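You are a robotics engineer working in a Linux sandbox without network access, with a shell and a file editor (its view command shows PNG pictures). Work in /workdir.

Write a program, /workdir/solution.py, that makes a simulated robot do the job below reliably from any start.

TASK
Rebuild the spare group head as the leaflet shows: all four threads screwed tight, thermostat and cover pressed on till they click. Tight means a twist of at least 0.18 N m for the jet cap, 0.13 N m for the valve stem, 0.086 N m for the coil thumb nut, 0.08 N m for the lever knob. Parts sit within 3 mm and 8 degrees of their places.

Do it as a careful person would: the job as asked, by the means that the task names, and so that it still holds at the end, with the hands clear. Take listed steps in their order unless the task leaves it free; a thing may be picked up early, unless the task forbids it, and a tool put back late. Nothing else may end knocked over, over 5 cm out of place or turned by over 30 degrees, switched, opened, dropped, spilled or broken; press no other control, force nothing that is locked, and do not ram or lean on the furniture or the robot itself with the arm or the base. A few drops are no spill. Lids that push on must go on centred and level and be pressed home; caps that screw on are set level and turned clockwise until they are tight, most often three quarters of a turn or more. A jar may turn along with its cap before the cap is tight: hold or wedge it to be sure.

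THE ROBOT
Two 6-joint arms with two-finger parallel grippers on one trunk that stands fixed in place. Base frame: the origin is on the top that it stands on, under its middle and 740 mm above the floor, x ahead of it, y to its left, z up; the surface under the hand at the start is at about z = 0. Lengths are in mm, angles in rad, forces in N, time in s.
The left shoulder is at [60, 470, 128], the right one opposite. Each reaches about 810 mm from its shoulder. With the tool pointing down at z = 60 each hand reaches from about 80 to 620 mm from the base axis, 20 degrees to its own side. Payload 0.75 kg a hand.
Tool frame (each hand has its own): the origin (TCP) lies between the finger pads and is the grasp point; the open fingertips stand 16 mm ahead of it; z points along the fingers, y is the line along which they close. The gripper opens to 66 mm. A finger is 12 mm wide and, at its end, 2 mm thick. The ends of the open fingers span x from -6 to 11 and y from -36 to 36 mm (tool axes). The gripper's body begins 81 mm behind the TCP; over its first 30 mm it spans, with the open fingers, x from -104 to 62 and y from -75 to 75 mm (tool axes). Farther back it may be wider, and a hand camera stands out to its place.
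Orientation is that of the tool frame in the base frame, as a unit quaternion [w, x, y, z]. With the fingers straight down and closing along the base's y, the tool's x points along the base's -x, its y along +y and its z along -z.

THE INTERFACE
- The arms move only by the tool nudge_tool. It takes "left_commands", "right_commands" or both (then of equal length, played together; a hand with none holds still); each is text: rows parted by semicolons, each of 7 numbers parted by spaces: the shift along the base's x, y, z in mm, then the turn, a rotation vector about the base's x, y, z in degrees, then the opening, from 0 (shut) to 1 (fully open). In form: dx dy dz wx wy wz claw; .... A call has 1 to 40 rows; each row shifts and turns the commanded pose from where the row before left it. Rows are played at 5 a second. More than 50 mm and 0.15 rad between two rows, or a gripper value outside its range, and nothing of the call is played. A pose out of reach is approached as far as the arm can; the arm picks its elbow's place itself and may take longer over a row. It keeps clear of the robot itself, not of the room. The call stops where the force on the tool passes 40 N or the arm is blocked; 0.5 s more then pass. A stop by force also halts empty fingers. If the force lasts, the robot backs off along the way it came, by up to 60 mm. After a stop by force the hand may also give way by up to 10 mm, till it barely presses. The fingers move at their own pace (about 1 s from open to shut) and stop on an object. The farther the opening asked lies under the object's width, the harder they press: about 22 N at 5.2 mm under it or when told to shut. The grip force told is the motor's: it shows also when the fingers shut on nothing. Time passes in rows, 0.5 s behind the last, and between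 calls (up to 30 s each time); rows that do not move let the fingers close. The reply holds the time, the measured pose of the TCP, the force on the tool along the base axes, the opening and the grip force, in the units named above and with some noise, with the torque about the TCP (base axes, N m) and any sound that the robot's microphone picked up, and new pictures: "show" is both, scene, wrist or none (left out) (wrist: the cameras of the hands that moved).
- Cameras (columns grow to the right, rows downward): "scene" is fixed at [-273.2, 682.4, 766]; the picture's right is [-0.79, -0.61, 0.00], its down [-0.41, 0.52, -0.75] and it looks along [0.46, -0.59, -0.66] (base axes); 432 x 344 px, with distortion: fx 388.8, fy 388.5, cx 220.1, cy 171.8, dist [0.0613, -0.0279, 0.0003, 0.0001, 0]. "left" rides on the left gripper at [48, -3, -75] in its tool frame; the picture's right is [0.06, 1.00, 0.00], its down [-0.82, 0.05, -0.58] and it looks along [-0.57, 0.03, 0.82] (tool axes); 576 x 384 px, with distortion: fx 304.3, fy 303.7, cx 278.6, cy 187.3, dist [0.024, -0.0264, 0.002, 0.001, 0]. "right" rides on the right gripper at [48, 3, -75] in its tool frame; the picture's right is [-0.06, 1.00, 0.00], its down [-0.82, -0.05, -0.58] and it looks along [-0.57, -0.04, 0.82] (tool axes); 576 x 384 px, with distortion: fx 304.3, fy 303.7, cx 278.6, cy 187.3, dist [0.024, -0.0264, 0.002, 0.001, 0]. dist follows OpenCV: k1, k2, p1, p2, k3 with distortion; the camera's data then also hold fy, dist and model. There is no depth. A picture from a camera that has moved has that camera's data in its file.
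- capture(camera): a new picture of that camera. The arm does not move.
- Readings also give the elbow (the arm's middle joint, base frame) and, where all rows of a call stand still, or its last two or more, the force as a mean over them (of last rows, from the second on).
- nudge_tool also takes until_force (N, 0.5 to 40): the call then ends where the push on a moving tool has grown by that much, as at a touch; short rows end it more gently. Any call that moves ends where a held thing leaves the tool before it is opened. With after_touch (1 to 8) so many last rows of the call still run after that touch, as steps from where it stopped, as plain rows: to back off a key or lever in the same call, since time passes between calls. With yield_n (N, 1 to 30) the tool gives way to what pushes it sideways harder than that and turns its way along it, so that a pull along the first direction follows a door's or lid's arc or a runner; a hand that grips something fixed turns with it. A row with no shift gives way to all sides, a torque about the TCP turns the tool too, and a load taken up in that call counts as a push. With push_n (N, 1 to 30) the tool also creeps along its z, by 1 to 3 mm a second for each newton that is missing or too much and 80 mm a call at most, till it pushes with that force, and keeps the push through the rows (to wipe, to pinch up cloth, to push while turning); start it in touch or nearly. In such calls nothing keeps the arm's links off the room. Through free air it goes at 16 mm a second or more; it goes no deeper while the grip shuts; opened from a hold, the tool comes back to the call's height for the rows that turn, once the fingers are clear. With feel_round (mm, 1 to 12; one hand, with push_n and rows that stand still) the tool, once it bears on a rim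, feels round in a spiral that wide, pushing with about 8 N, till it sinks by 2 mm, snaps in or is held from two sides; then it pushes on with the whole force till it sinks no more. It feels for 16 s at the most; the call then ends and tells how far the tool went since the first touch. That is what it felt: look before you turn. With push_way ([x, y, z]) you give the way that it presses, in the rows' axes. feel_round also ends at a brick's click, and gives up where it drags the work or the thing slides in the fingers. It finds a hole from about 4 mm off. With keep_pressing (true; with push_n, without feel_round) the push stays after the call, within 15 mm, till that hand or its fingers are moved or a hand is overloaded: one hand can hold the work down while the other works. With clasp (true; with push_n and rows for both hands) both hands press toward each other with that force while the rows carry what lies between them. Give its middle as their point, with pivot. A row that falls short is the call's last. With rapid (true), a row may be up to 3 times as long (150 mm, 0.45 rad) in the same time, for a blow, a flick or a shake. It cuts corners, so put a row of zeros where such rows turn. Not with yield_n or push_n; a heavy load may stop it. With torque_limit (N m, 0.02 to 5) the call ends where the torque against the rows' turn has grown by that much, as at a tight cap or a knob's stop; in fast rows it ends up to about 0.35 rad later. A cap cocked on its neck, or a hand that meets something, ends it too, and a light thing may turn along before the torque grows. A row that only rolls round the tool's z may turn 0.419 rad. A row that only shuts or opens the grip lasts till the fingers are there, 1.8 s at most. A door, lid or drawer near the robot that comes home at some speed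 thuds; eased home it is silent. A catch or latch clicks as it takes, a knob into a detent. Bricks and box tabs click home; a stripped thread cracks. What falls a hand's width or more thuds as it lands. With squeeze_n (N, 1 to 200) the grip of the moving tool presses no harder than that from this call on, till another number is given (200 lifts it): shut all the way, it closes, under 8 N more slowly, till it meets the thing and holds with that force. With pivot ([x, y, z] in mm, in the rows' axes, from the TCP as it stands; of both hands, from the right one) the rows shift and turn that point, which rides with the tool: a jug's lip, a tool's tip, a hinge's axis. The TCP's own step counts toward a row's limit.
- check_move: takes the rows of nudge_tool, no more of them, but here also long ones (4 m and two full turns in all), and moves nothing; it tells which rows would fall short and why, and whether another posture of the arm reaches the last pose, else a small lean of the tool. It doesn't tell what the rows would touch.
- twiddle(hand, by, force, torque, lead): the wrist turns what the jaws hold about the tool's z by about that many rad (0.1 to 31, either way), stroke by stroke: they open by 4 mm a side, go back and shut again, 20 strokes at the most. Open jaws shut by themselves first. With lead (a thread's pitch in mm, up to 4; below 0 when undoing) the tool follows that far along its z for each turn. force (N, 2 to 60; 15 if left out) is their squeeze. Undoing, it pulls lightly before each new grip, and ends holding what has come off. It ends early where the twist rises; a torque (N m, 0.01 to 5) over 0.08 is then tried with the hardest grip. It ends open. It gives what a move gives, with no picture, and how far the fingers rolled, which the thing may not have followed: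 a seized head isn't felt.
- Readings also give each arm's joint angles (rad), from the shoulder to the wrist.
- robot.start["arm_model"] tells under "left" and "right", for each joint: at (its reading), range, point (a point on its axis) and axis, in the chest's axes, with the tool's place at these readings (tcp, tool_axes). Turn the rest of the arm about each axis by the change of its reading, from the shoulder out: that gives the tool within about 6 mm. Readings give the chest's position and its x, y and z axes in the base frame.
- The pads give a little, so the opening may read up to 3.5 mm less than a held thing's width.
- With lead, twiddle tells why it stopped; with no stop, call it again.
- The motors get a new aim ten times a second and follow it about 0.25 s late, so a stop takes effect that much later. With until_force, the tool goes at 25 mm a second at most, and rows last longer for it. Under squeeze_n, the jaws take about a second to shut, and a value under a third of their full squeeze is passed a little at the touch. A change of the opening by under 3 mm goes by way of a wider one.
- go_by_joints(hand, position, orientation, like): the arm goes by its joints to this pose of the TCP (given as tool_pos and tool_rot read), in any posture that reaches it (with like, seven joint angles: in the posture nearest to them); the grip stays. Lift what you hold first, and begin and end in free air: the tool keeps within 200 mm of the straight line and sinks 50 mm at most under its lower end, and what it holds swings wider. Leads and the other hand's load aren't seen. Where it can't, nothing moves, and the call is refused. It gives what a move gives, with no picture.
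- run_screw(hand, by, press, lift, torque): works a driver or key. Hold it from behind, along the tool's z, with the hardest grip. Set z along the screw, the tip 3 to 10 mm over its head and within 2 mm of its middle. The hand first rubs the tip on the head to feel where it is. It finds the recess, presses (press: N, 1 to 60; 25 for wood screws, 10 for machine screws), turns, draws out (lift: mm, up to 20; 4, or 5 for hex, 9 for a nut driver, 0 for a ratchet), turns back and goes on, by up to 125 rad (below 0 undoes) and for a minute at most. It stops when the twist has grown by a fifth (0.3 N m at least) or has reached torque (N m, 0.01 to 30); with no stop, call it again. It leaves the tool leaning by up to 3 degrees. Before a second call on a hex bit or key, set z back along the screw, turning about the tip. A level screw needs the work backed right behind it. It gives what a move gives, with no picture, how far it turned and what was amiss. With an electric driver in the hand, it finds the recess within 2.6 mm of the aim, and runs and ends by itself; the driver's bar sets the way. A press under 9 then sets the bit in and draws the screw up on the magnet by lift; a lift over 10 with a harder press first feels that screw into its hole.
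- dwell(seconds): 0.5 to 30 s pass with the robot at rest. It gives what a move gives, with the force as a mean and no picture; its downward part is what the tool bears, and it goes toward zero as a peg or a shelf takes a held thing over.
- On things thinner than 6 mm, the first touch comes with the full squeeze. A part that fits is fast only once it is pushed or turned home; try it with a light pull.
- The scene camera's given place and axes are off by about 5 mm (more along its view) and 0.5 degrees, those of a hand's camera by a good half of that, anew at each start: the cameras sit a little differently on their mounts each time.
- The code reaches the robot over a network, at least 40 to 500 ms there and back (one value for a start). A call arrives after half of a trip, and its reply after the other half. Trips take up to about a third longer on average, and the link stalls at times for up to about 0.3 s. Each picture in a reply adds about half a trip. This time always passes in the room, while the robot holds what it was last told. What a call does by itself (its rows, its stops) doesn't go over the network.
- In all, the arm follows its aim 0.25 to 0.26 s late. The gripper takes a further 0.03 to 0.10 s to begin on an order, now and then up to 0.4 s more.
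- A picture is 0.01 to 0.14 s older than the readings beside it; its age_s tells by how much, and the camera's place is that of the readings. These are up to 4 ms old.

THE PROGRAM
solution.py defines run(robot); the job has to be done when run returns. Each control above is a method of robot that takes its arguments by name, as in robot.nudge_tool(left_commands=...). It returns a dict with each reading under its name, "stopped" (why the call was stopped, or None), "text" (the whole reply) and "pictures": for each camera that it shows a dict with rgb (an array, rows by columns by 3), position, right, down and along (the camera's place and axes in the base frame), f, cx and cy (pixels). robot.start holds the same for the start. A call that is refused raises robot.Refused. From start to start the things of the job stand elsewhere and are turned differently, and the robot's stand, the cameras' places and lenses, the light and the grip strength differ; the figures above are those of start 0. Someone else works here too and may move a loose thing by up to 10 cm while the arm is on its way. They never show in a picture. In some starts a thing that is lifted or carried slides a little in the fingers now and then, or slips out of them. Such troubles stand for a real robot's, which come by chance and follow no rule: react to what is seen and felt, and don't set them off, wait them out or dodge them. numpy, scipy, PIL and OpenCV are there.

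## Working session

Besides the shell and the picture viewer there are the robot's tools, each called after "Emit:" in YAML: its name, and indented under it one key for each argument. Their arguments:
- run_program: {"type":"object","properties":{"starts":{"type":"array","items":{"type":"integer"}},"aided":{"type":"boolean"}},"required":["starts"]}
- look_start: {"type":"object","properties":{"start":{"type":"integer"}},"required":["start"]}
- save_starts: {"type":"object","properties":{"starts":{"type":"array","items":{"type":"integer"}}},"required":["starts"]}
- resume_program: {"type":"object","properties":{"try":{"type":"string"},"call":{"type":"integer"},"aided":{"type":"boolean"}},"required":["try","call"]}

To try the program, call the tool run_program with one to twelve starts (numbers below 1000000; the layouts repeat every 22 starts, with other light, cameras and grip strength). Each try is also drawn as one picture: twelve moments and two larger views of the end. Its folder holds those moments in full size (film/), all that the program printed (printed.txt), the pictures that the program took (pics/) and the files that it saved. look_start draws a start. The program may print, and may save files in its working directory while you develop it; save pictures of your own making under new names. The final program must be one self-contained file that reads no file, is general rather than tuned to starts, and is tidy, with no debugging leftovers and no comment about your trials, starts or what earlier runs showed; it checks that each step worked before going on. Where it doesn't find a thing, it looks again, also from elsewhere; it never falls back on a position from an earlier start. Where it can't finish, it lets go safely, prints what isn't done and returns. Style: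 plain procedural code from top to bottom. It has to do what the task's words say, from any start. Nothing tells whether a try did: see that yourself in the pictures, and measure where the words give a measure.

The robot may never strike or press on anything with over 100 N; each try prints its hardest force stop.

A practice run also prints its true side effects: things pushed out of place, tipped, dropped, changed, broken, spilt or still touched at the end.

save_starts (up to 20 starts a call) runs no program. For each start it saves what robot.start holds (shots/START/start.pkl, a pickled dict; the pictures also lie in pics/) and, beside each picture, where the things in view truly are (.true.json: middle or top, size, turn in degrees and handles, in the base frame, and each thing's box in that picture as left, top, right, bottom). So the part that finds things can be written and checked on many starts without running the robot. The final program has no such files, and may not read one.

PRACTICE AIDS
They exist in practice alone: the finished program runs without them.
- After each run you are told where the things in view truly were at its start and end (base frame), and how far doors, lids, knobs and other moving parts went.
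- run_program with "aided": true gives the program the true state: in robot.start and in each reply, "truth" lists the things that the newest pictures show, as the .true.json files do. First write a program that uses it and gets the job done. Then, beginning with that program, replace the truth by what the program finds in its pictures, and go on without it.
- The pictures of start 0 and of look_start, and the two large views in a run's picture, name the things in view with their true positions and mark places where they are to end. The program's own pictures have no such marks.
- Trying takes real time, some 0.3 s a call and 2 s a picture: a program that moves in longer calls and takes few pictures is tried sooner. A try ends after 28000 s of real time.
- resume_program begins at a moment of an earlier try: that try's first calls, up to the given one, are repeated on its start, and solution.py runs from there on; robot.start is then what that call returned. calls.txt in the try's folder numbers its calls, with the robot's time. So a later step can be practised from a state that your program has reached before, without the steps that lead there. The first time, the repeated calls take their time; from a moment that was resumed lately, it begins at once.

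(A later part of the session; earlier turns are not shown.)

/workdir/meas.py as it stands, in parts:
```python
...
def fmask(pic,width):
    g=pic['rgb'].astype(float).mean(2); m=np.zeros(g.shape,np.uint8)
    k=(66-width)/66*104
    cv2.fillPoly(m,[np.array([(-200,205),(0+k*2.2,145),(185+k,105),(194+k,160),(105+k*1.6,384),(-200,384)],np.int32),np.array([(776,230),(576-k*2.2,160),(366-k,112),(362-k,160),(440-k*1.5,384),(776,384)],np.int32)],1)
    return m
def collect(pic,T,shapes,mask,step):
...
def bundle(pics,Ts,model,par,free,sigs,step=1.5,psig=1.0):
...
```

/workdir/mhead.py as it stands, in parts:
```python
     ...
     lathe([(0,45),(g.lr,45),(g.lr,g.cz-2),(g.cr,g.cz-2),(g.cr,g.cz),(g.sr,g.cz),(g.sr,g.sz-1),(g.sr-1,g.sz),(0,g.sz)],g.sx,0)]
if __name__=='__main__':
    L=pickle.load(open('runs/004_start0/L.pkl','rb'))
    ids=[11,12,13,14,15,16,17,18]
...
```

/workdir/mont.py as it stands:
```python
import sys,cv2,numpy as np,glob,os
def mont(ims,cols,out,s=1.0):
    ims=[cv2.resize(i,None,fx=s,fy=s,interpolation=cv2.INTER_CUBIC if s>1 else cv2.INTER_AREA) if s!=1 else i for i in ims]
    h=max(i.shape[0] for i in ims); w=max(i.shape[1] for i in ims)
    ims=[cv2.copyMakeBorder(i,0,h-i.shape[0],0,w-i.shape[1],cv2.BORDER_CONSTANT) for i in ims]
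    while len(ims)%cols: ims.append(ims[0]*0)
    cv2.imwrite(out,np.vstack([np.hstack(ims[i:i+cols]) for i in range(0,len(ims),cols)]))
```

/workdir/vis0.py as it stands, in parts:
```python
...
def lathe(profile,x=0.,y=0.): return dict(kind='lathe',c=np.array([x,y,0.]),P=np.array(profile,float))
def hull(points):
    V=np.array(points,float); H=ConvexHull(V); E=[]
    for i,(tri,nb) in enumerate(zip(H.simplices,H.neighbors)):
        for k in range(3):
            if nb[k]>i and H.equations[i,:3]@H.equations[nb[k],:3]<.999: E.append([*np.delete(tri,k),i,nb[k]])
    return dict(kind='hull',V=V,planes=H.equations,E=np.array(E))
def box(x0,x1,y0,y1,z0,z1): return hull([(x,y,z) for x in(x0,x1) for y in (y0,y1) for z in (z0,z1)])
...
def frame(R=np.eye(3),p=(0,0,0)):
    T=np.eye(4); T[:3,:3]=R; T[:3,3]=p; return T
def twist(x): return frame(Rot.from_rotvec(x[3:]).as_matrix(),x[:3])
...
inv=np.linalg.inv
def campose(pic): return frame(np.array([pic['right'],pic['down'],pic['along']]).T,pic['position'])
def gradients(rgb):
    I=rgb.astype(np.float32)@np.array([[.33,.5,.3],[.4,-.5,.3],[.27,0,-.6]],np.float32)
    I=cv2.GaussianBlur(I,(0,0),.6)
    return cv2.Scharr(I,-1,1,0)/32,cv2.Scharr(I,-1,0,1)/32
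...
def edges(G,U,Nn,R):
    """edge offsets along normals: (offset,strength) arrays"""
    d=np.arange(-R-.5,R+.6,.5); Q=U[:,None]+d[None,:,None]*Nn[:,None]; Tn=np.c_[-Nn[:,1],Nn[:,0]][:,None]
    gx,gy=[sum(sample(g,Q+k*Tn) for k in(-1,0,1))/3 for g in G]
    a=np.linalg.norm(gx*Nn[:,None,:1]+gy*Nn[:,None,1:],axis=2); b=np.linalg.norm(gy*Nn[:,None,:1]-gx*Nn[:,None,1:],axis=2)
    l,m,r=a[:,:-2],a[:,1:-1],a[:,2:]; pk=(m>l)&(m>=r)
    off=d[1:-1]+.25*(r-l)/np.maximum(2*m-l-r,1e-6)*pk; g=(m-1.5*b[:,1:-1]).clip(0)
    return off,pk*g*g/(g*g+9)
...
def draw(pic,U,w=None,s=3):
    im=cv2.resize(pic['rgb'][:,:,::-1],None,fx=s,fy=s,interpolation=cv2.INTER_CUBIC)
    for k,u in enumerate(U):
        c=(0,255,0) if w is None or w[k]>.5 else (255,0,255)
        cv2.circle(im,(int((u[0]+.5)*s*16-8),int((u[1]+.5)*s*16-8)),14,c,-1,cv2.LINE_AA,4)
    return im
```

Emit:
run_program:
  starts: [0]

```text
start 0: the program ran to its end; ended at 112 s after 52 calls; force stops 0; side effects: none; picture: runs/006_start0/film.png
truly, at the start (base frame, mm): spare group head middle [143.0, 5.0, 50.0], turned -90.0 degrees; red seal middle [12.0, 239.0, 17.0], turned -90.0 degrees; red seal middle [12.0, 187.0, 17.0], turned -90.0 degrees; brass jet middle [12.0, 291.0, 19.0], turned -90.0 degrees; mesh strainer middle [12.0, 343.0, 16.0], turned -90.0 degrees; valve plunger middle [68.0, 291.0, 25.0], turned -90.0 degrees; valve spring middle [68.0, 239.0, 15.0], turned -90.0 degrees; heater cartridge middle [124.0, 343.0, 27.0], turned -90.0 degrees; heater cartridge middle [124.0, 291.0, 27.0], turned -90.0 degrees; temperature probe middle [124.0, 239.0, 28.0], turned -90.0 degrees; chrome jacket middle [220.0, -245.0, 48.0], turned -90.0 degrees; jet cap middle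 [68.0, 343.0, 23.0], turned -90.0 degrees; valve stem middle [68.0, 187.0, 38.0], turned -90.0 degrees; safety thermostat middle [124.0, 187.0, 18.0], turned -90.0 degrees; coil thumb nut middle [190.0, 210.0, 14.0], turned -90.0 degrees; group cover middle [62.0, -231.0, 25.0], turned -90.0 degrees
truly, at the end (base frame, mm): spare group head middle [152.0, -5.0, 50.0], turned -97.0 degrees; red seal middle [12.0, 239.0, 17.0], turned -90.0 degrees; red seal middle [12.0, 187.0, 17.0], turned -90.0 degrees; brass jet middle [12.0, 291.0, 19.0], turned -90.0 degrees; mesh strainer middle [12.0, 343.0, 16.0], turned -90.0 degrees; valve plunger middle [68.0, 291.0, 25.0], turned -90.0 degrees; valve spring middle [68.0, 239.0, 15.0], turned -90.0 degrees; heater cartridge middle [124.0, 343.0, 27.0], turned -90.0 degrees; heater cartridge middle [124.0, 291.0, 27.0], turned -90.0 degrees; temperature probe middle [124.0, 239.0, 28.0], turned -90.0 degrees; solenoid coil middle [190.0, 333.0, 24.0], turned -90.0 degrees; thick washer middle [190.0, 270.0, 17.0], turned -90.0 degrees; chrome jacket middle [220.0, -245.0, 48.0], turned -90.0 degrees; jet cap middle [68.0, 343.0, 23.0], turned -90.0 degrees; valve stem middle [68.0, 187.0, 38.0], turned -90.0 degrees; safety thermostat middle [124.0, 187.0, 18.0], turned -90.0 degrees
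```

```bash
cd /workdir; cut -c1-150 runs/006_start0/log.txt | awk 'NR>=18 && NR<=27 || NR>38'; python3 -c "
from mont import *
import pickle
L=pickle.load(open('runs/006_start0/L.pkl','rb'))
ims=[list(r['pictures'].values())[0]['rgb'][::-1,::-1,::-1].copy() for t,r in L]
print(len(ims))
mont(ims[:15],4,'v/a.png',.7)
mont(ims[15:],4,'v/b.png',.7)
"
```

```text
left t 36.7 cmd [120. 200. 200.] err [-0.2  4.3 -2. ] [-0.3  0.5 -0.5] F [-1.0, 3.2, -2.2] None
left t 38.9 cmd [146.   48.6 101.5] err [ 0.9  5.8 -3.6] [ 0.5  0.5 -0.3] F [-1.8, 3.7, -0.1] None
left t 41.0 cmd [127.8  54.4 106.7] err [  9.6   9.6 -11.3] [ 2.5 -0.6 -0.9] F [4.1, 9.1, 4.1] None
left t 43.9 cmd [163.4  51.4 106.7] err [-0.1  5.2 -2.3] [ 0.3  0.5 -0.1] F [-1.4, 3.1, -0.9] None
left t 46.2 cmd [146.   78.9  92.4] err [ 0.8  3.2 -9. ] [ 1.2  0.7 -0.4] F [0.5, -4.0, 0.2] None
left t 49.0 cmd [ 99.4  50.7 102. ] err [ 1.8  5.4 -2.4] [ 0.1 -0.5 -0.6] F [0.7, 3.3, -0.4] None
left t 53.7 cmd [189.6  45.5 102. ] err [-11.  14.  -6.] [ 3.2  2.2 -0.9] F [-12.1, 27.6, 4.7] None
left t 56.6 cmd [146.  146.1 240.7] err [  1.6   0.1 -11. ] [ 1.2  0.9 -0.3] F [0.4, 0.7, -2.8] None
left t 58.5 cmd [146.   48.4 198.4] err [-0.8  2.5 -2.8] [ 0.1  0.7 -0. ] F [-0.6, 6.2, -1.4] None
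left t 59.9 cmd [200.   0. 260.] err [ -0.8   0.5 -14. ] [ 1.9  0.8 -0. ] F [-0.2, 2.7, -1.7] None
right t 83.5 cmd [203. -81. 190.] err [-0.5  0.8  5.5] [ 0.8 -0.1  0.5] F [0.2, 0.3, 1.5] None
right t 86.2 cmd [146.  -44.7 158.8] err [ 1.6 -2.5  1.8] [ 0.2  0.2 -0.2] F [-0.1, -4.0, -0.5] None
right t 87.0 cmd [146.  -44.7 190. ] err [ 1.8 -1.6 -4.9] [-0.3  0.3 -0.2] F [-0.3, -2.1, -1.5] None
right t 88.7 cmd [ 146.  -110.3  129.7] err [-0.2  0.7 -5.4] [-1.2  0.6 -0.2] F [1.1, 3.9, 0.2] None
right t 89.7 cmd [ 146.  -110.3  190. ] err [  0.5   0.4 -12.2] [-1.5  0.6 -0.2] F [-0.3, 0.8, -1.9] None
right t 92.2 cmd [ 118.6 -111.7  120. ] err [ 0.8 -1.1 -5.6] [-1.3 -0.5 -0.1] F [0.5, 2.8, 0.6] None
right t 93.4 cmd [ 118.6 -111.7  190. ] err [  0.8  -3.1 -10.2] [-1.6 -0.6 -0.2] F [0.3, 0.0, -1.0] None
right t 96.8 cmd [ 172.  -107.8  120. ] err [-0.8 -4.   1.3] [0.2 1.  0.1] F [-0.6, -2.2, -0.1] None
right t 98.1 cmd [ 172.  -107.8  190. ] err [  0.4  -0.8 -12.4] [-1.4  1.6  0. ] F [0.7, -0.1, -1.5] None
right t 101.7 cmd [ 159.8 -309.5  153. ] err [-0.6  1.2  4.8] [ 0.3 -0.2  0.5] F [0.4, 2.8, 1.3] None
right t 102.8 cmd [ 159.8 -309.5  190. ] err [-1.  -1.2 -0.5] [-0.5  0.2  0.2] F [0.6, 0.4, -1.6] None
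right t 105.2 cmd [   7.1 -234.    89.7] err [ 2.7 -6.2  4.1] [-0.8 -1.5  0.3] F [0.6, -3.1, -0.5] None
right t 106.5 cmd [   7.1 -234.   190. ] err [ 1.3 -2.3 -6.1] [-1.7 -1.8  0. ] F [-0.3, 1.2, -1.4] None
right t 111.9 cmd [ 115.4 -258.4   84.7] err [-0.3 -0.7  7. ] [ 0.5  0.8 -0.1] F [-1.7, 0.1, 1.7] None
35
```

View /workdir/v/a.png

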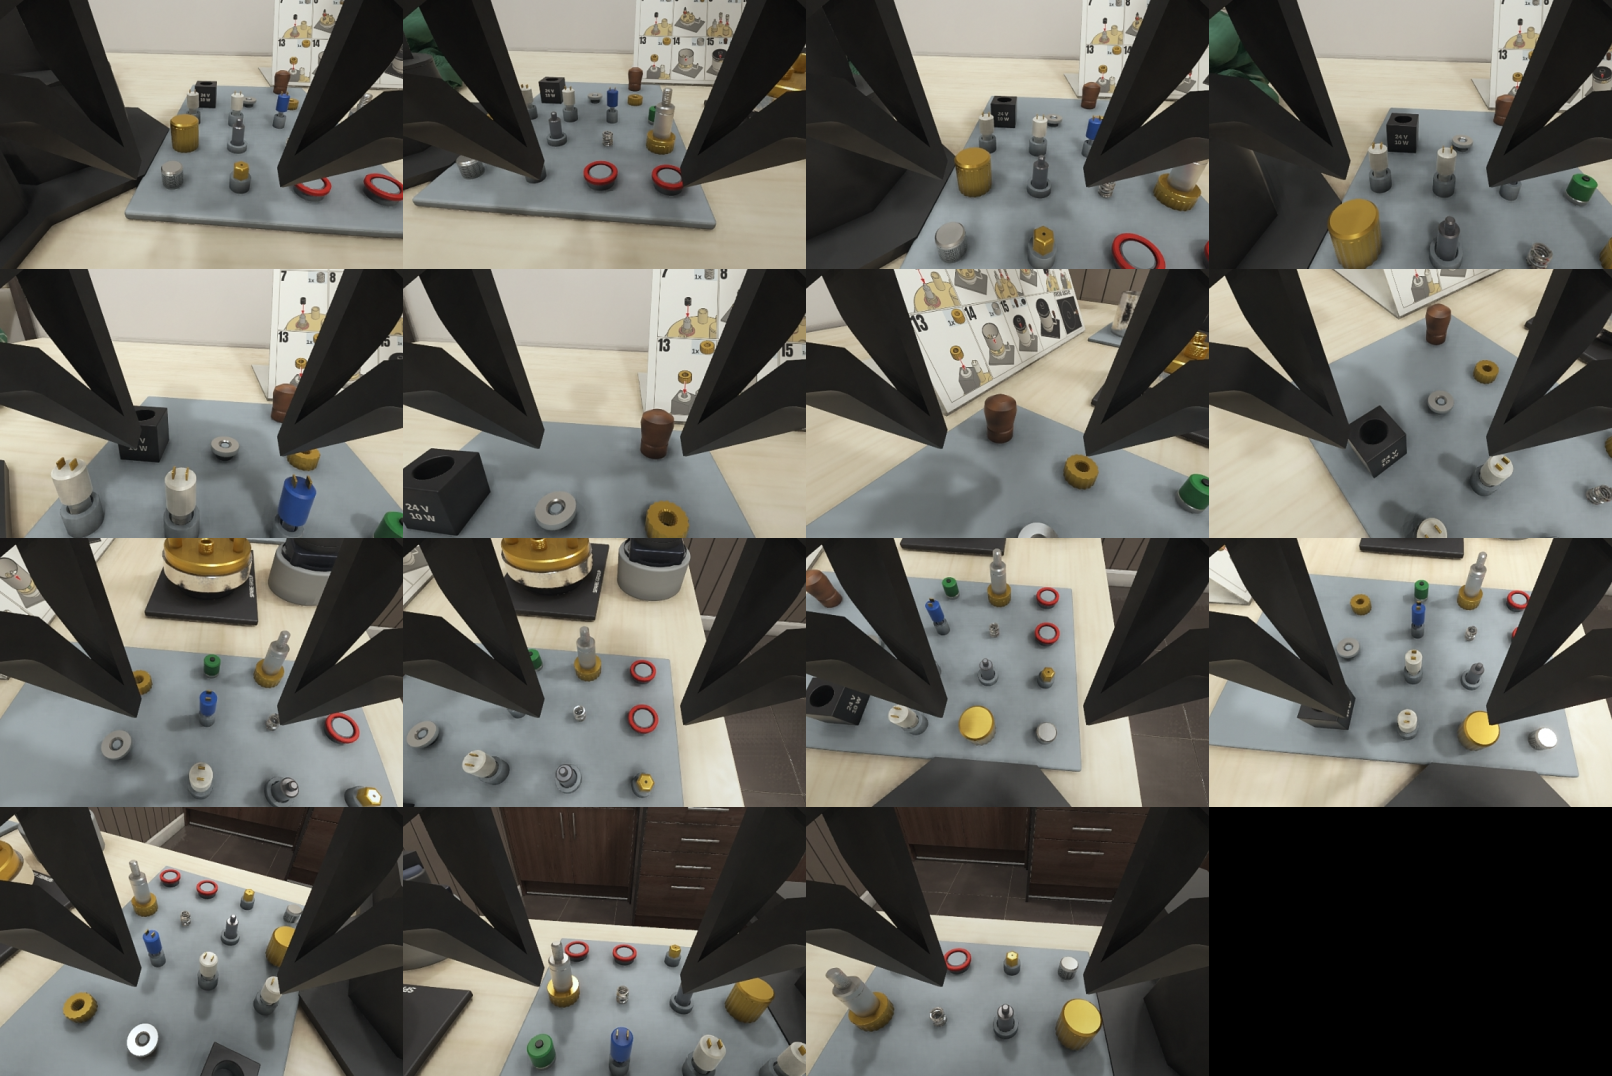

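View /workdir/v/b.png

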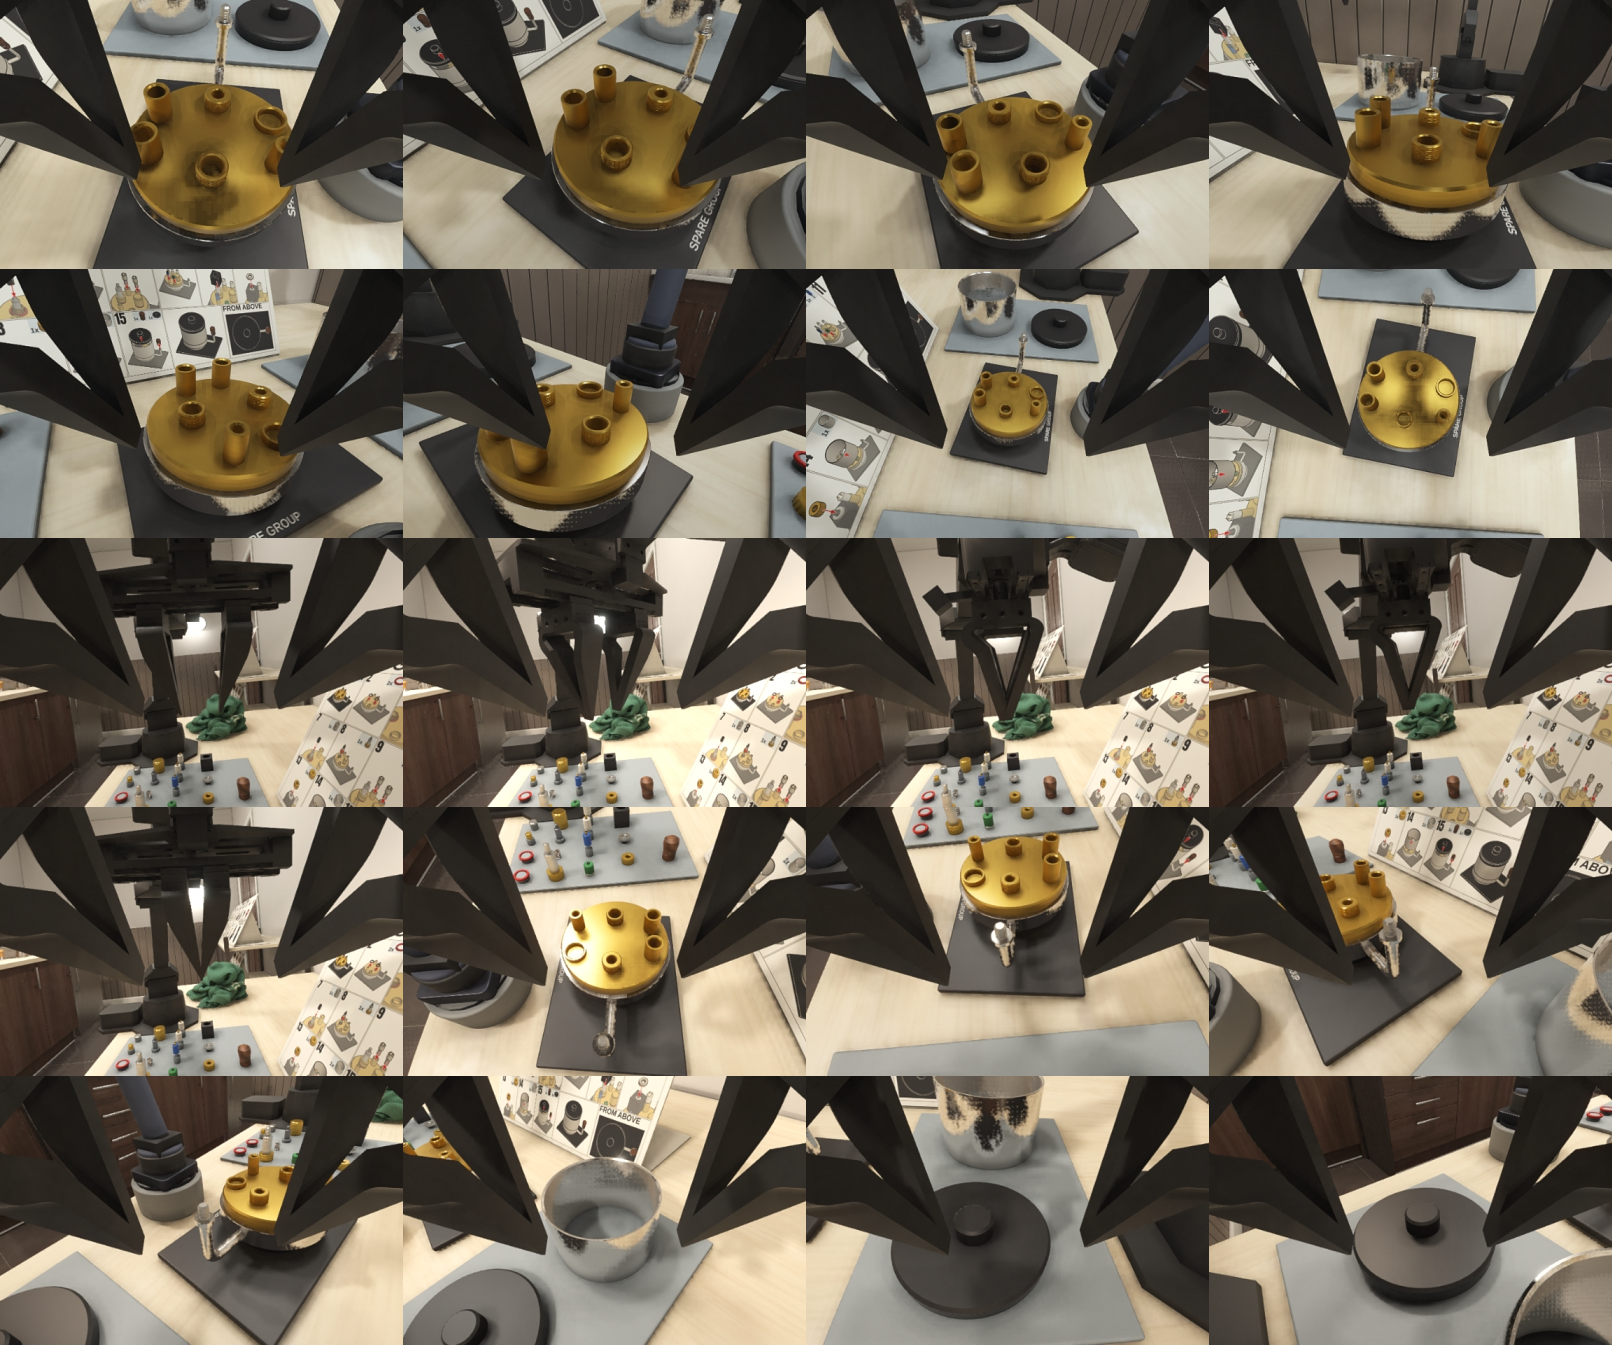

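```bash
cd /workdir; cat > mmat.py <<'E'
from meas import *
par=dict(x0=-26,x1=292,y0=163,y1=371,
 se_r=12.4,se_i=9.4,se_p=8.2,se_pz=18,se_pr=10,
 j_r=6,j_z=21,j_c=7.2,j_cz=18,j_ci=4.5,
 s_r=8,s_b=.8,s_z=24,
 sp_r=4.8,sp_i=3.6,sp_z=22,
 pl_r=5.7,pl_z=33,pl_t=2.7,pl_tz=41,pl_c=9.2,pl_ci=6.8,pl_cz=14,
 c_r=13.4,c_b=1.2,c_z=38,
 st_R=12.8,st_Z=20,st_r=7.5,st_z=54,st_t=4,st_tz=68,
 t_r=8,t_z=26.5,t_b=1,t_k=2.5,
 p_r=6.3,p_z0=28,p_z=42,p_s=3,p_c=6.6,p_ci=4,p_cz=20,
 h_r=7,h_z0=28,h_z=42,h_s=4.7,h_c=8.3,h_ci=5.7,h_cz=20,
 n_r=9.8,n_i=4,n_z=19,w_r=10,w_i=4.8,w_p=3.2,w_pr=7,
 co_w=15,co_z=40,co_i=8.5,
 k_r0=10.5,k_z1=18,k_r1=9.5,k_r2=13,k_z2=38,k_r3=10,k_z3=44,k_z=46,k_za=16)
def cup(x,y,ro,ri,z): return lathe([(0,8),(ro,8),(ro,z),(ri,z),(ri,8.1),(0,8.1)],x,y)
def hexa(x,y,r,z0,z1):
    return hull([(x+r*np.sin(a),y+r*np.cos(a),z) for a in np.arange(6)*np.pi/3 for z in(z0,z1)])
def model(p):
    g=type('o',(),p); S=[box(g.x0,g.x1,g.y0,g.y1,7.5,7.7)]
    for y in(187,239):
        S+=[lathe([(g.se_i+1,15),(g.se_r-.8,15),(g.se_r,16),(g.se_r,18),(g.se_r-.8,19),(g.se_i+.8,19),(g.se_i,18),(g.se_i,16),(g.se_i+1,15)],12,y),lathe([(0,8),(g.se_pr,8),(g.se_pr,14.9),(g.se_p,14.9),(g.se_p,g.se_pz),(0,g.se_pz)],12,y)]
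    S+=[hexa(12,291,g.j_r,g.j_z,28.5),cup(12,291,g.j_c,g.j_ci,g.j_cz)]
    S+=[lathe([(0,8),(g.s_r,8),(g.s_r,g.s_z-g.s_b),(g.s_r-g.s_b,g.s_z),(0,g.s_z)],12,343)]
    S+=[cup(68,239,g.sp_r,g.sp_i,g.sp_z)]
    S+=[lathe([(0,8),(g.pl_r,8),(g.pl_r,g.pl_z),(g.pl_t,g.pl_z),(g.pl_t,g.pl_tz),(0,g.pl_tz)],68,291),cup(68,291,g.pl_c,g.pl_ci,g.pl_cz)]
    S+=[lathe([(0,8),(g.c_r,8),(g.c_r,g.c_z-g.c_b),(g.c_r-g.c_b,g.c_z),(0,g.c_z)],68,343)]
    S+=[lathe([(0,8),(g.st_R,8),(g.st_R,g.st_Z),(g.st_r,g.st_Z),(g.st_r,g.st_z),(g.st_t,g.st_z),(g.st_t,g.st_tz-.7),(g.st_t-.7,g.st_tz),(0,g.st_tz)],68,187)]
    S+=[lathe([(0,8),(g.t_r,8),(g.t_r,g.t_z-g.t_b),(g.t_r-g.t_b,g.t_z),(g.t_k,g.t_z),(g.t_k,28),(0,28)],124,187)]
    S+=[lathe([(0,8),(g.p_s,8),(g.p_s,g.p_z0),(g.p_r,g.p_z0),(g.p_r,g.p_z),(0,g.p_z)],124,239),cup(124,239,g.p_c,g.p_ci,g.p_cz)]
    for y in(291,343): S+=[lathe([(0,8),(g.h_s,8),(g.h_s,g.h_z0),(g.h_r,g.h_z0),(g.h_r,g.h_z),(0,g.h_z)],124,y),cup(124,y,g.h_c,g.h_ci,g.h_cz)]
    S+=[cup(190,210,g.n_r,g.n_i,g.n_z)]
    S+=[lathe([(g.w_i,15),(g.w_r,15),(g.w_r,19),(g.w_i,19),(g.w_i,15)],190,270),lathe([(0,8),(g.w_pr,8),(g.w_pr,14.9),(g.w_p,14.9),(g.w_p,18),(0,18)],190,270)]
    S+=[box(190-g.co_w,190+g.co_w,333-g.co_w,333+g.co_w,8,g.co_z),lathe([(g.co_i+1,g.co_z+.05),(g.co_i,g.co_z+.05),(g.co_i,g.co_z-.3)],190,333)]
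    S+=[lathe([(0,8),(g.k_r0,8),(g.k_r0,g.k_za),(g.k_r1,g.k_z1),(g.k_r2,g.k_z2),(g.k_r3,g.k_z3),(0.1,g.k_z),(0,g.k_z)],260,210)]
    return S
def coarse(pic,T,shapes,R=20):
    c=collect(pic,T,shapes,pic['mask'],2.5); U,N,W=[np.concatenate([x[m] for x in c]) for m in(2,3,4)]
    off,st=edges(gradients(pic['rgb']),U,N,1.5*R); g=np.mgrid[-R:R+1,-R:R+1].reshape(2,-1).T
    st=cv2.GaussianBlur(st.astype(np.float32),(0,0),sigmaX=4,sigmaY=.01); k=((g@N.T+1.5*R)*2).round().astype(int)
    du,dv=g[np.argmax((st[np.arange(len(U)),k]*W).sum(1))]
    return twist(np.r_[0,0,0,-dv/304,du/304,0])@T
if __name__=='__main__':
    L=pickle.load(open('runs/004_start0/L.pkl','rb'))[:11]+[r for t,r in pickle.load(open('runs/006_start0/L.pkl','rb'))[:15]]
    pics=[r['pictures']['left'] for r in L]; Ts=[]
    for p in pics:
        p['mask']=fmask(p,66); C=campose(p); C[:3,:3]=Rot.from_rotvec(np.radians([-.5,1,1.])).as_matrix()@C[:3,:3]; Ts.append(coarse(p,inv(C),model(par)))
    par,dbg=bundle(pics,Ts,model,par,['x0','x1','y0','y1'],[(4,0)]*2+[(3,1)]*4,2.5,5)
    par,dbg=bundle(pics,Ts,model,par,list(par),[(2,1)]*3+[(1.4,1)]*5+[(1,1)]*5,2)
    print({k:round(float(v),2) for k,v in par.items()})
    for p,T,(U,w,d) in zip(pics,Ts,dbg):
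        C=inv(T); print((C[:3,3]-p['position']).round(1),np.degrees(Rot.from_matrix(C[:3,:3]@campose(p)[:3,:3].T).as_rotvec()).round(2),len(U),w.mean().round(2),np.sqrt((w*d*d).sum()/w.sum()).round(2))
    pickle.dump((L,Ts,par,dbg),open('mat_fit.pkl','wb'))
    mont([draw(pics[i],*dbg[i][:2])[::-1,::-1][200:1152,400:1400] for i in (3,14)],2,'v/a.png',.9)
E
export OPENBLAS_NUM_THREADS=1; time python3 mmat.py
```

```text
{'x0': -23.11, 'x1': 298.2, 'y0': 161.32, 'y1': 369.03, 'se_r': 12.87, 'se_i': 8.54, 'se_p': 8.78, 'se_pz': 18.61, 'se_pr': 10.67, 'j_r': 5.46, 'j_z': 17.86, 'j_c': 7.81, 'j_cz': 18.93, 'j_ci': 5.31, 's_r': 7.96, 's_b': 0.99, 's_z': 24.08, 'sp_r': 4.82, 'sp_i': 3.71, 'sp_z': 20.84, 'pl_r': 5.75, 'pl_z': 33.19, 'pl_t': 2.55, 'pl_tz': 40.18, 'pl_c': 9.66, 'pl_ci': 6.88, 'pl_cz': 14.88, 'c_r': 13.26, 'c_b': 1.71, 'c_z': 38.05, 'st_R': 13.27, 'st_Z': 21.62, 'st_r': 8.22, 'st_z': 51.63, 'st_t': 3.85, 'st_tz': 67.4, 't_r': 7.82, 't_z': 28.48, 't_b': 1.63, 't_k': 2.65, 'p_r': 6.35, 'p_z0': 28.94, 'p_z': 45.76, 'p_s': 3.78, 'p_c': 6.88, 'p_ci': 3.95, 'p_cz': 21.57, 'h_r': 6.95, 'h_z0': 29.06, 'h_z': 44.9, 'h_s': 5.95, 'h_c': 8.89, 'h_ci': 5.96, 'h_cz': 21.52, 'n_r': 10.63, 'n_i': 4.61, 'n_z': 18.37, 'w_r': 10.53, 'w_i': 4.99, 'w_p': 2.85, 'w_pr': 6.86, 'co_w': 14.77, 'co_z': 39.5, 'co_i': 8.9, 'k_r0': 10.55, 'k_z1': 18.35, 'k_r1': 10.66, 'k_r2': 12.65, 'k_z2': 36.44, 'k_r3': 11.68, 'k_z3': 41.82, 'k_z': 48.01, 'k_za': 15.69}
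[-0.4  2.4  2.5] [-0.48  1.4   0.79] 854 0.74 0.33
[-1.   2.1  2.8] [0.12 1.26 1.04] 1421 0.7 0.43
[-1.4  1.8  2.1] [0.25 1.12 1.32] 1311 0.71 0.4
[-0.7  1.   2.5] [0.31 1.09 1.49] 1317 0.69 0.39
[-1.8  1.5  2.4] [-0.17  1.22  1.23] 896 0.73 0.35
[-1.1  1.   2.5] [-0.03  1.14  1.35] 984 0.72 0.41
[-1.1  1.   2.3] [-0.63  1.2   1.23] 670 0.74 0.33
[-0.9  0.9  2.4] [-0.34  1.14  1.39] 689 0.73 0.37
[-0.6  1.   1.7] [-1.05  1.09  1.36] 405 0.75 0.43
[0.1 0.5 2.3] [-0.62  1.3   1.44] 416 0.76 0.4
[ 1.5 -1.3  0.7] [-0.2   1.32  1.75] 154 0.78 0.29
[-0.6  3.   1.6] [0.57 0.58 1.72] 1198 0.68 0.45
[-0.   1.7  1.4] [0.55 0.73 1.78] 1340 0.69 0.39
[-1.4  2.8  1. ] [0.42 0.63 1.6 ] 1063 0.67 0.44
[-1.7  2.6  1. ] [0.2  0.83 1.66] 872 0.69 0.4
[-1.6  2.2  0.6] [-0.13  0.8   1.78] 599 0.72 0.37
[-1.   1.9  0.1] [-0.3   0.91  1.86] 391 0.74 0.43
[-1.1  1.6  0.4] [-1.34  1.24  1.51] 242 0.75 0.41
[-1.6  0.5  1.1] [-1.06  1.08  1.49] 578 0.75 0.39
[-1.6  1.7  0.9] [-0.76  1.5   1.38] 757 0.67 0.48
[-2.   2.1  1.3] [-0.22  1.44  1.35] 893 0.68 0.43
[-2.1  2.3  1.2] [-0.28  1.48  1.24] 1183 0.67 0.51
[-1.8  1.4  0.1] [-0.92  1.46  1.28] 1174 0.68 0.44
[-0.2  2.4 -0.8] [-0.96  1.92  1.39] 1219 0.68 0.5
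[ 0.6  2.  -0.1] [-0.53  2.06  1.43] 846 0.69 0.47
[ 3.4  2.  -1.9] [-0.3   3.57  1.25] 636 0.64 0.71
real	3m13.212s
user	3m8.156s
sys	0m0.720s
```

View /workdir/v/a.png

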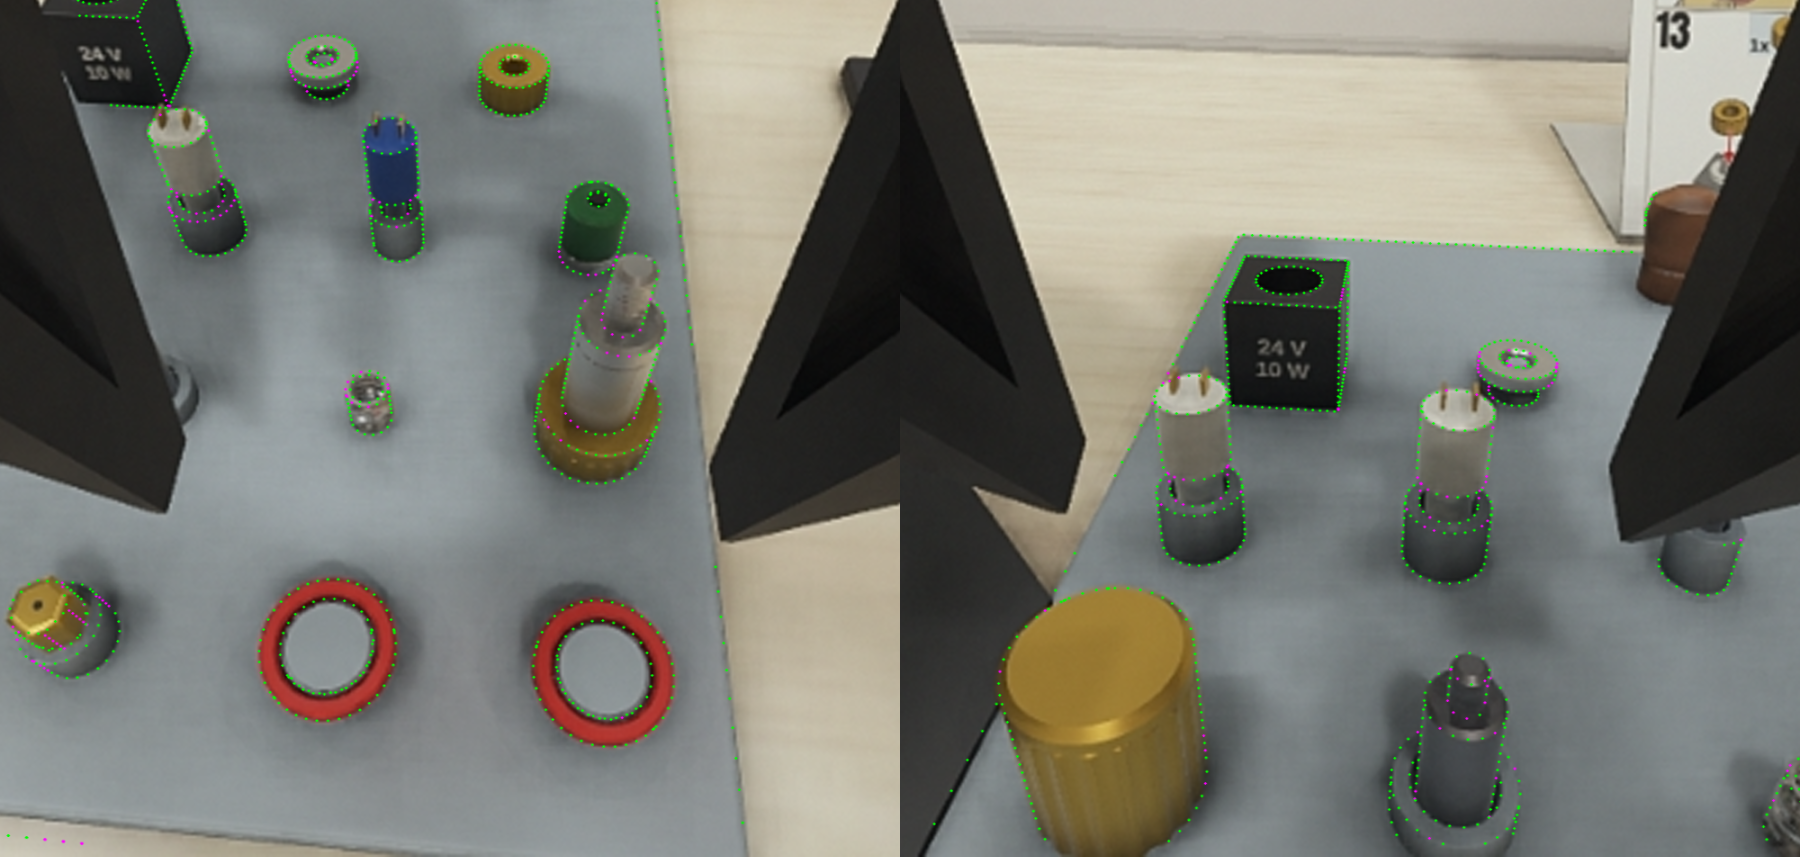

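```bash
cd /workdir
cat > mhead2.py <<'E'
from mhead import *
from mmat import coarse
par.update({'px':-78,'R':55,'zd':62,'zc':49.6,'Rc':58.6,'zb':30,'hz':84,'hro':7.9,'hri':5.7,'jx':29,'jz':73.6,'jro':8.75,'jri':4.4,'vx':-26,'vz':73.6,'vro':8.75,'vri':6.5,'qro':6.4,'qri':4,'tro':11,'tri':8.7,'tz':67,'sx':101,'cz':88.5,'lr':4.5,'pw':72,'px1':116})
m0=model
def model(p):
    S=m0(p); S[0]=box(p['px'],p['px1'],-p['pw'],p['pw'],7.5,7.7); return S
if __name__=='__main__':
    L4=pickle.load(open('runs/004_start0/L.pkl','rb')); L6=[r for t,r in pickle.load(open('runs/006_start0/L.pkl','rb'))]; L5=[r for t,q,r in pickle.load(open('runs/005_start2/L.pkl','rb')) if t=='m' and r['pictures']]
    def Hf(x,y,a): T=frame(Rot.from_rotvec([0,0,np.radians(a)]).as_matrix(),[x,y,0]); return T@frame(p=[-19,0,0])
    sets=[(r,Hf(143,5,-90),[-.7,1.5,1.6]) for r in L4[11:19]+L6[15:16]]+[(r,Hf(152,-5,-97),[-.7,1.5,1.6]) for r in L6[21:23]]+[(r,Hf(175,12,-85),[0,0,0]) for r in L5]+[(r,Hf(143,5,-90),[0,0,0]) for r in L4[23:]]+[(r,Hf(152,-5,-97),[0,0,0]) for r in L6[28:32]]
    pics=[list(s[0]['pictures'].values())[0] for s in sets]; Ts=[]
    for p,(r,H,w) in zip(pics,sets):
        p['mask']=fmask(p,66)
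        if 'right' in r['pictures']: p['mask']=p['mask'][:,::-1]|p['mask']
        C=campose(p); C[:3,:3]=Rot.from_rotvec(np.radians(w)).as_matrix()@C[:3,:3]; Ts.append(coarse(p,inv(C)@H,model(par),30))
    par,dbg=bundle(pics,Ts,model,par,[],[(6,0)]*3+[(4,0)]*3+[(2,0)]*3,2.5)
    good=[i for i,d in enumerate(dbg) if d[1].mean()>.68]; print([round(d[1].mean(),2) for d in dbg])
    sub=[i for i in good if i<11 or i>=36 or i%6==0]
    par,_=bundle([pics[i] for i in sub],[Ts[i] for i in sub],model,par,[k for k in par if k not in('pz','px1','px')],[(1.5,1)]*4+[(1,1)]*6,1.5)
    print({k:round(float(v),2) for k,v in par.items()})
    par,dbg=bundle(pics,Ts,model,par,[],[(1.5,0)]*3+[(1,0)]*4,2)
    for p,T,(U,w,d),s in zip(pics,Ts,dbg,sets):
        C=s[1]@inv(T); print((C[:3,3]-p['position']).round(1),np.degrees(Rot.from_matrix(C[:3,:3]@campose(p)[:3,:3].T).as_rotvec()).round(2),len(U),w.mean().round(2),np.sqrt((w*d*d).sum()/w.sum()).round(2))
    pickle.dump((sets,Ts,par,dbg),open('head_fit.pkl','wb'))
E
export OPENBLAS_NUM_THREADS=1; time python3 mhead2.py
```

```text
[np.float64(0.78), np.float64(0.77), np.float64(0.75), np.float64(0.78), np.float64(0.75), np.float64(0.75), np.float64(0.78), np.float64(0.79), np.float64(0.76), np.float64(0.79), np.float64(0.79), np.float64(0.74), np.float64(0.75), np.float64(0.52), np.float64(0.71), np.float64(0.74), np.float64(0.74), np.float64(0.74), np.float64(0.73), np.float64(0.74), np.float64(0.74), np.float64(0.74), np.float64(0.74), np.float64(0.72), np.float64(0.53), np.float64(0.74), np.float64(0.73), np.float64(0.73), np.float64(0.74), np.float64(0.72), np.float64(0.74), np.float64(0.74), np.float64(0.75), np.float64(0.75), np.float64(0.74), np.float64(0.74), np.float64(0.79), np.float64(0.76), np.float64(0.73), np.float64(0.78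), np.float64(0.78), np.float64(0.75), np.float64(0.51)]
{'px': -78.0, 'pz': 8.0, 'R': 54.91, 'zd': 60.98, 'zc': 48.69, 'Rc': 58.33, 'zb': 29.1, 'hx': 15.9, 'hy': 37.82, 'hz': 82.9, 'hro': 7.8, 'hri': 5.73, 'jx': 29.21, 'jz': 72.84, 'jro': 8.71, 'jri': 4.4, 'vx': -25.64, 'vz': 72.36, 'vro': 8.75, 'vri': 6.46, 'qx': -15.51, 'qy': -37.99, 'qz': 82.91, 'qro': 6.33, 'qri': 4.01, 'tx': 17.06, 'ty': -36.86, 'tz': 65.43, 'tro': 9.95, 'tri': 9.14, 'sx': 101.13, 'sz': 98.32, 'sr': 3.96, 'cz': 88.39, 'cr': 6.95, 'lr': 3.54, 'pw': 71.75, 'px1': 116.0}
[0.7 1.3 2.3] [-0.36  1.26  1.83] 906 0.71 0.46
[-0.4  1.8  1.8] [-0.7   1.44  1.81] 800 0.71 0.48
[-1.1  2.5 -0.3] [-0.97  1.52  1.61] 996 0.68 0.5
[-0.2  3.4  0.7] [-0.89  1.4   1.48] 933 0.72 0.48
[-1.7  2.8  0.9] [-0.73  1.58  1.86] 830 0.68 0.56
[-0.5  3.  -0. ] [-1.15  1.55  1.63] 867 0.67 0.54
[-1.   4.2 -0.7] [-0.97  1.65  1.63] 915 0.72 0.46
[ 0.5  4.7 -0.3] [-0.86  1.83  1.5 ] 854 0.7 0.56
[-0.9  2.5 -0.1] [-0.9   1.48  1.77] 746 0.68 0.54
[-1.6  4.1  0.2] [-0.9   1.5   1.19] 1150 0.73 0.4
[1.2 4.9 0.7] [-1.02  1.42  1.08] 1018 0.71 0.48
[5.9 8.2 0.7] [1.   2.06 0.58] 828 0.68 0.54
[6.3 8.1 0.5] [1.03 2.08 0.6 ] 832 0.68 0.55
[ 16.2 -23.2  11.9] [13.24  6.03  0.58] 724 0.41 0.87
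[6.2 6.8 2. ] [1.32 1.99 0.55] 748 0.64 0.55
[6.5 7.1 1.6] [1.33 2.08 0.48] 763 0.66 0.5
[6.4 7.4 1.1] [1.16 2.01 0.54] 791 0.67 0.53
[5.9 8.2 0.5] [1.02 2.05 0.77] 839 0.67 0.55
[5.7 8.5 0.3] [0.99 2.05 0.63] 774 0.67 0.55
[6.2 8.2 0.8] [1.02 2.14 0.5 ] 730 0.67 0.53
[6.5 8.4 0.9] [0.97 2.13 0.42] 741 0.68 0.54
[5.9 7.9 1. ] [0.98 2.05 0.58] 826 0.68 0.52
[6.3 7.6 1. ] [1.11 1.99 0.55] 800 0.68 0.53
[6.1 7.7 1. ] [1.15 1.95 0.6 ] 795 0.66 0.53
[ 15.7 -23.3  10.4] [13.7   5.53  0.04] 808 0.4 0.86
[6.1 8.  0.4] [1.11 1.96 0.76] 813 0.66 0.56
[6.3 7.8 0.5] [1.05 1.98 0.73] 826 0.66 0.58
[6.6 8.1 0.5] [1.05 2.07 0.59] 805 0.67 0.56
[6.5 8.1 0.6] [1.05 2.11 0.59] 770 0.67 0.57
[6.4 7.8 1. ] [1.05 2.07 0.56] 824 0.65 0.57
[5.9 7.6 1. ] [0.99 2.09 0.59] 818 0.68 0.51
[5.9 7.6 1.2] [1.02 2.08 0.59] 859 0.68 0.51
[6.3 8.  0.9] [1.04 2.09 0.66] 861 0.69 0.5
[6.  7.8 0.7] [1.08 2.03 0.72] 857 0.69 0.52
[6.1 7.9 0.7] [1.12 1.99 0.67] 809 0.67 0.53
[6.5 8.2 0.6] [1.06 2.04 0.7 ] 822 0.67 0.58
[  9.2 -12.3   8.1] [-2.9  3.1  0.5] 1045 0.71 0.47
[  8.4 -16.4   7.1] [-2.55  3.13 -0.2 ] 937 0.69 0.58
[  7.1 -10.2   1.2] [-1.79  3.11  0.1 ] 989 0.61 0.73
[  9.5 -11.3   8.7] [-3.14  3.14  0.37] 873 0.7 0.51
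[  8.1 -12.1   5.9] [-2.3   3.09 -0.29] 965 0.68 0.6
[  7.3 -11.2   2.9] [-3.    2.44 -1.13] 611 0.66 0.59
[-7.   0.8 -0.9] [-3.85 -2.39  0.32] 590 0.36 0.84
real	1m41.701s
user	1m31.719s
sys	0m1.873s
```

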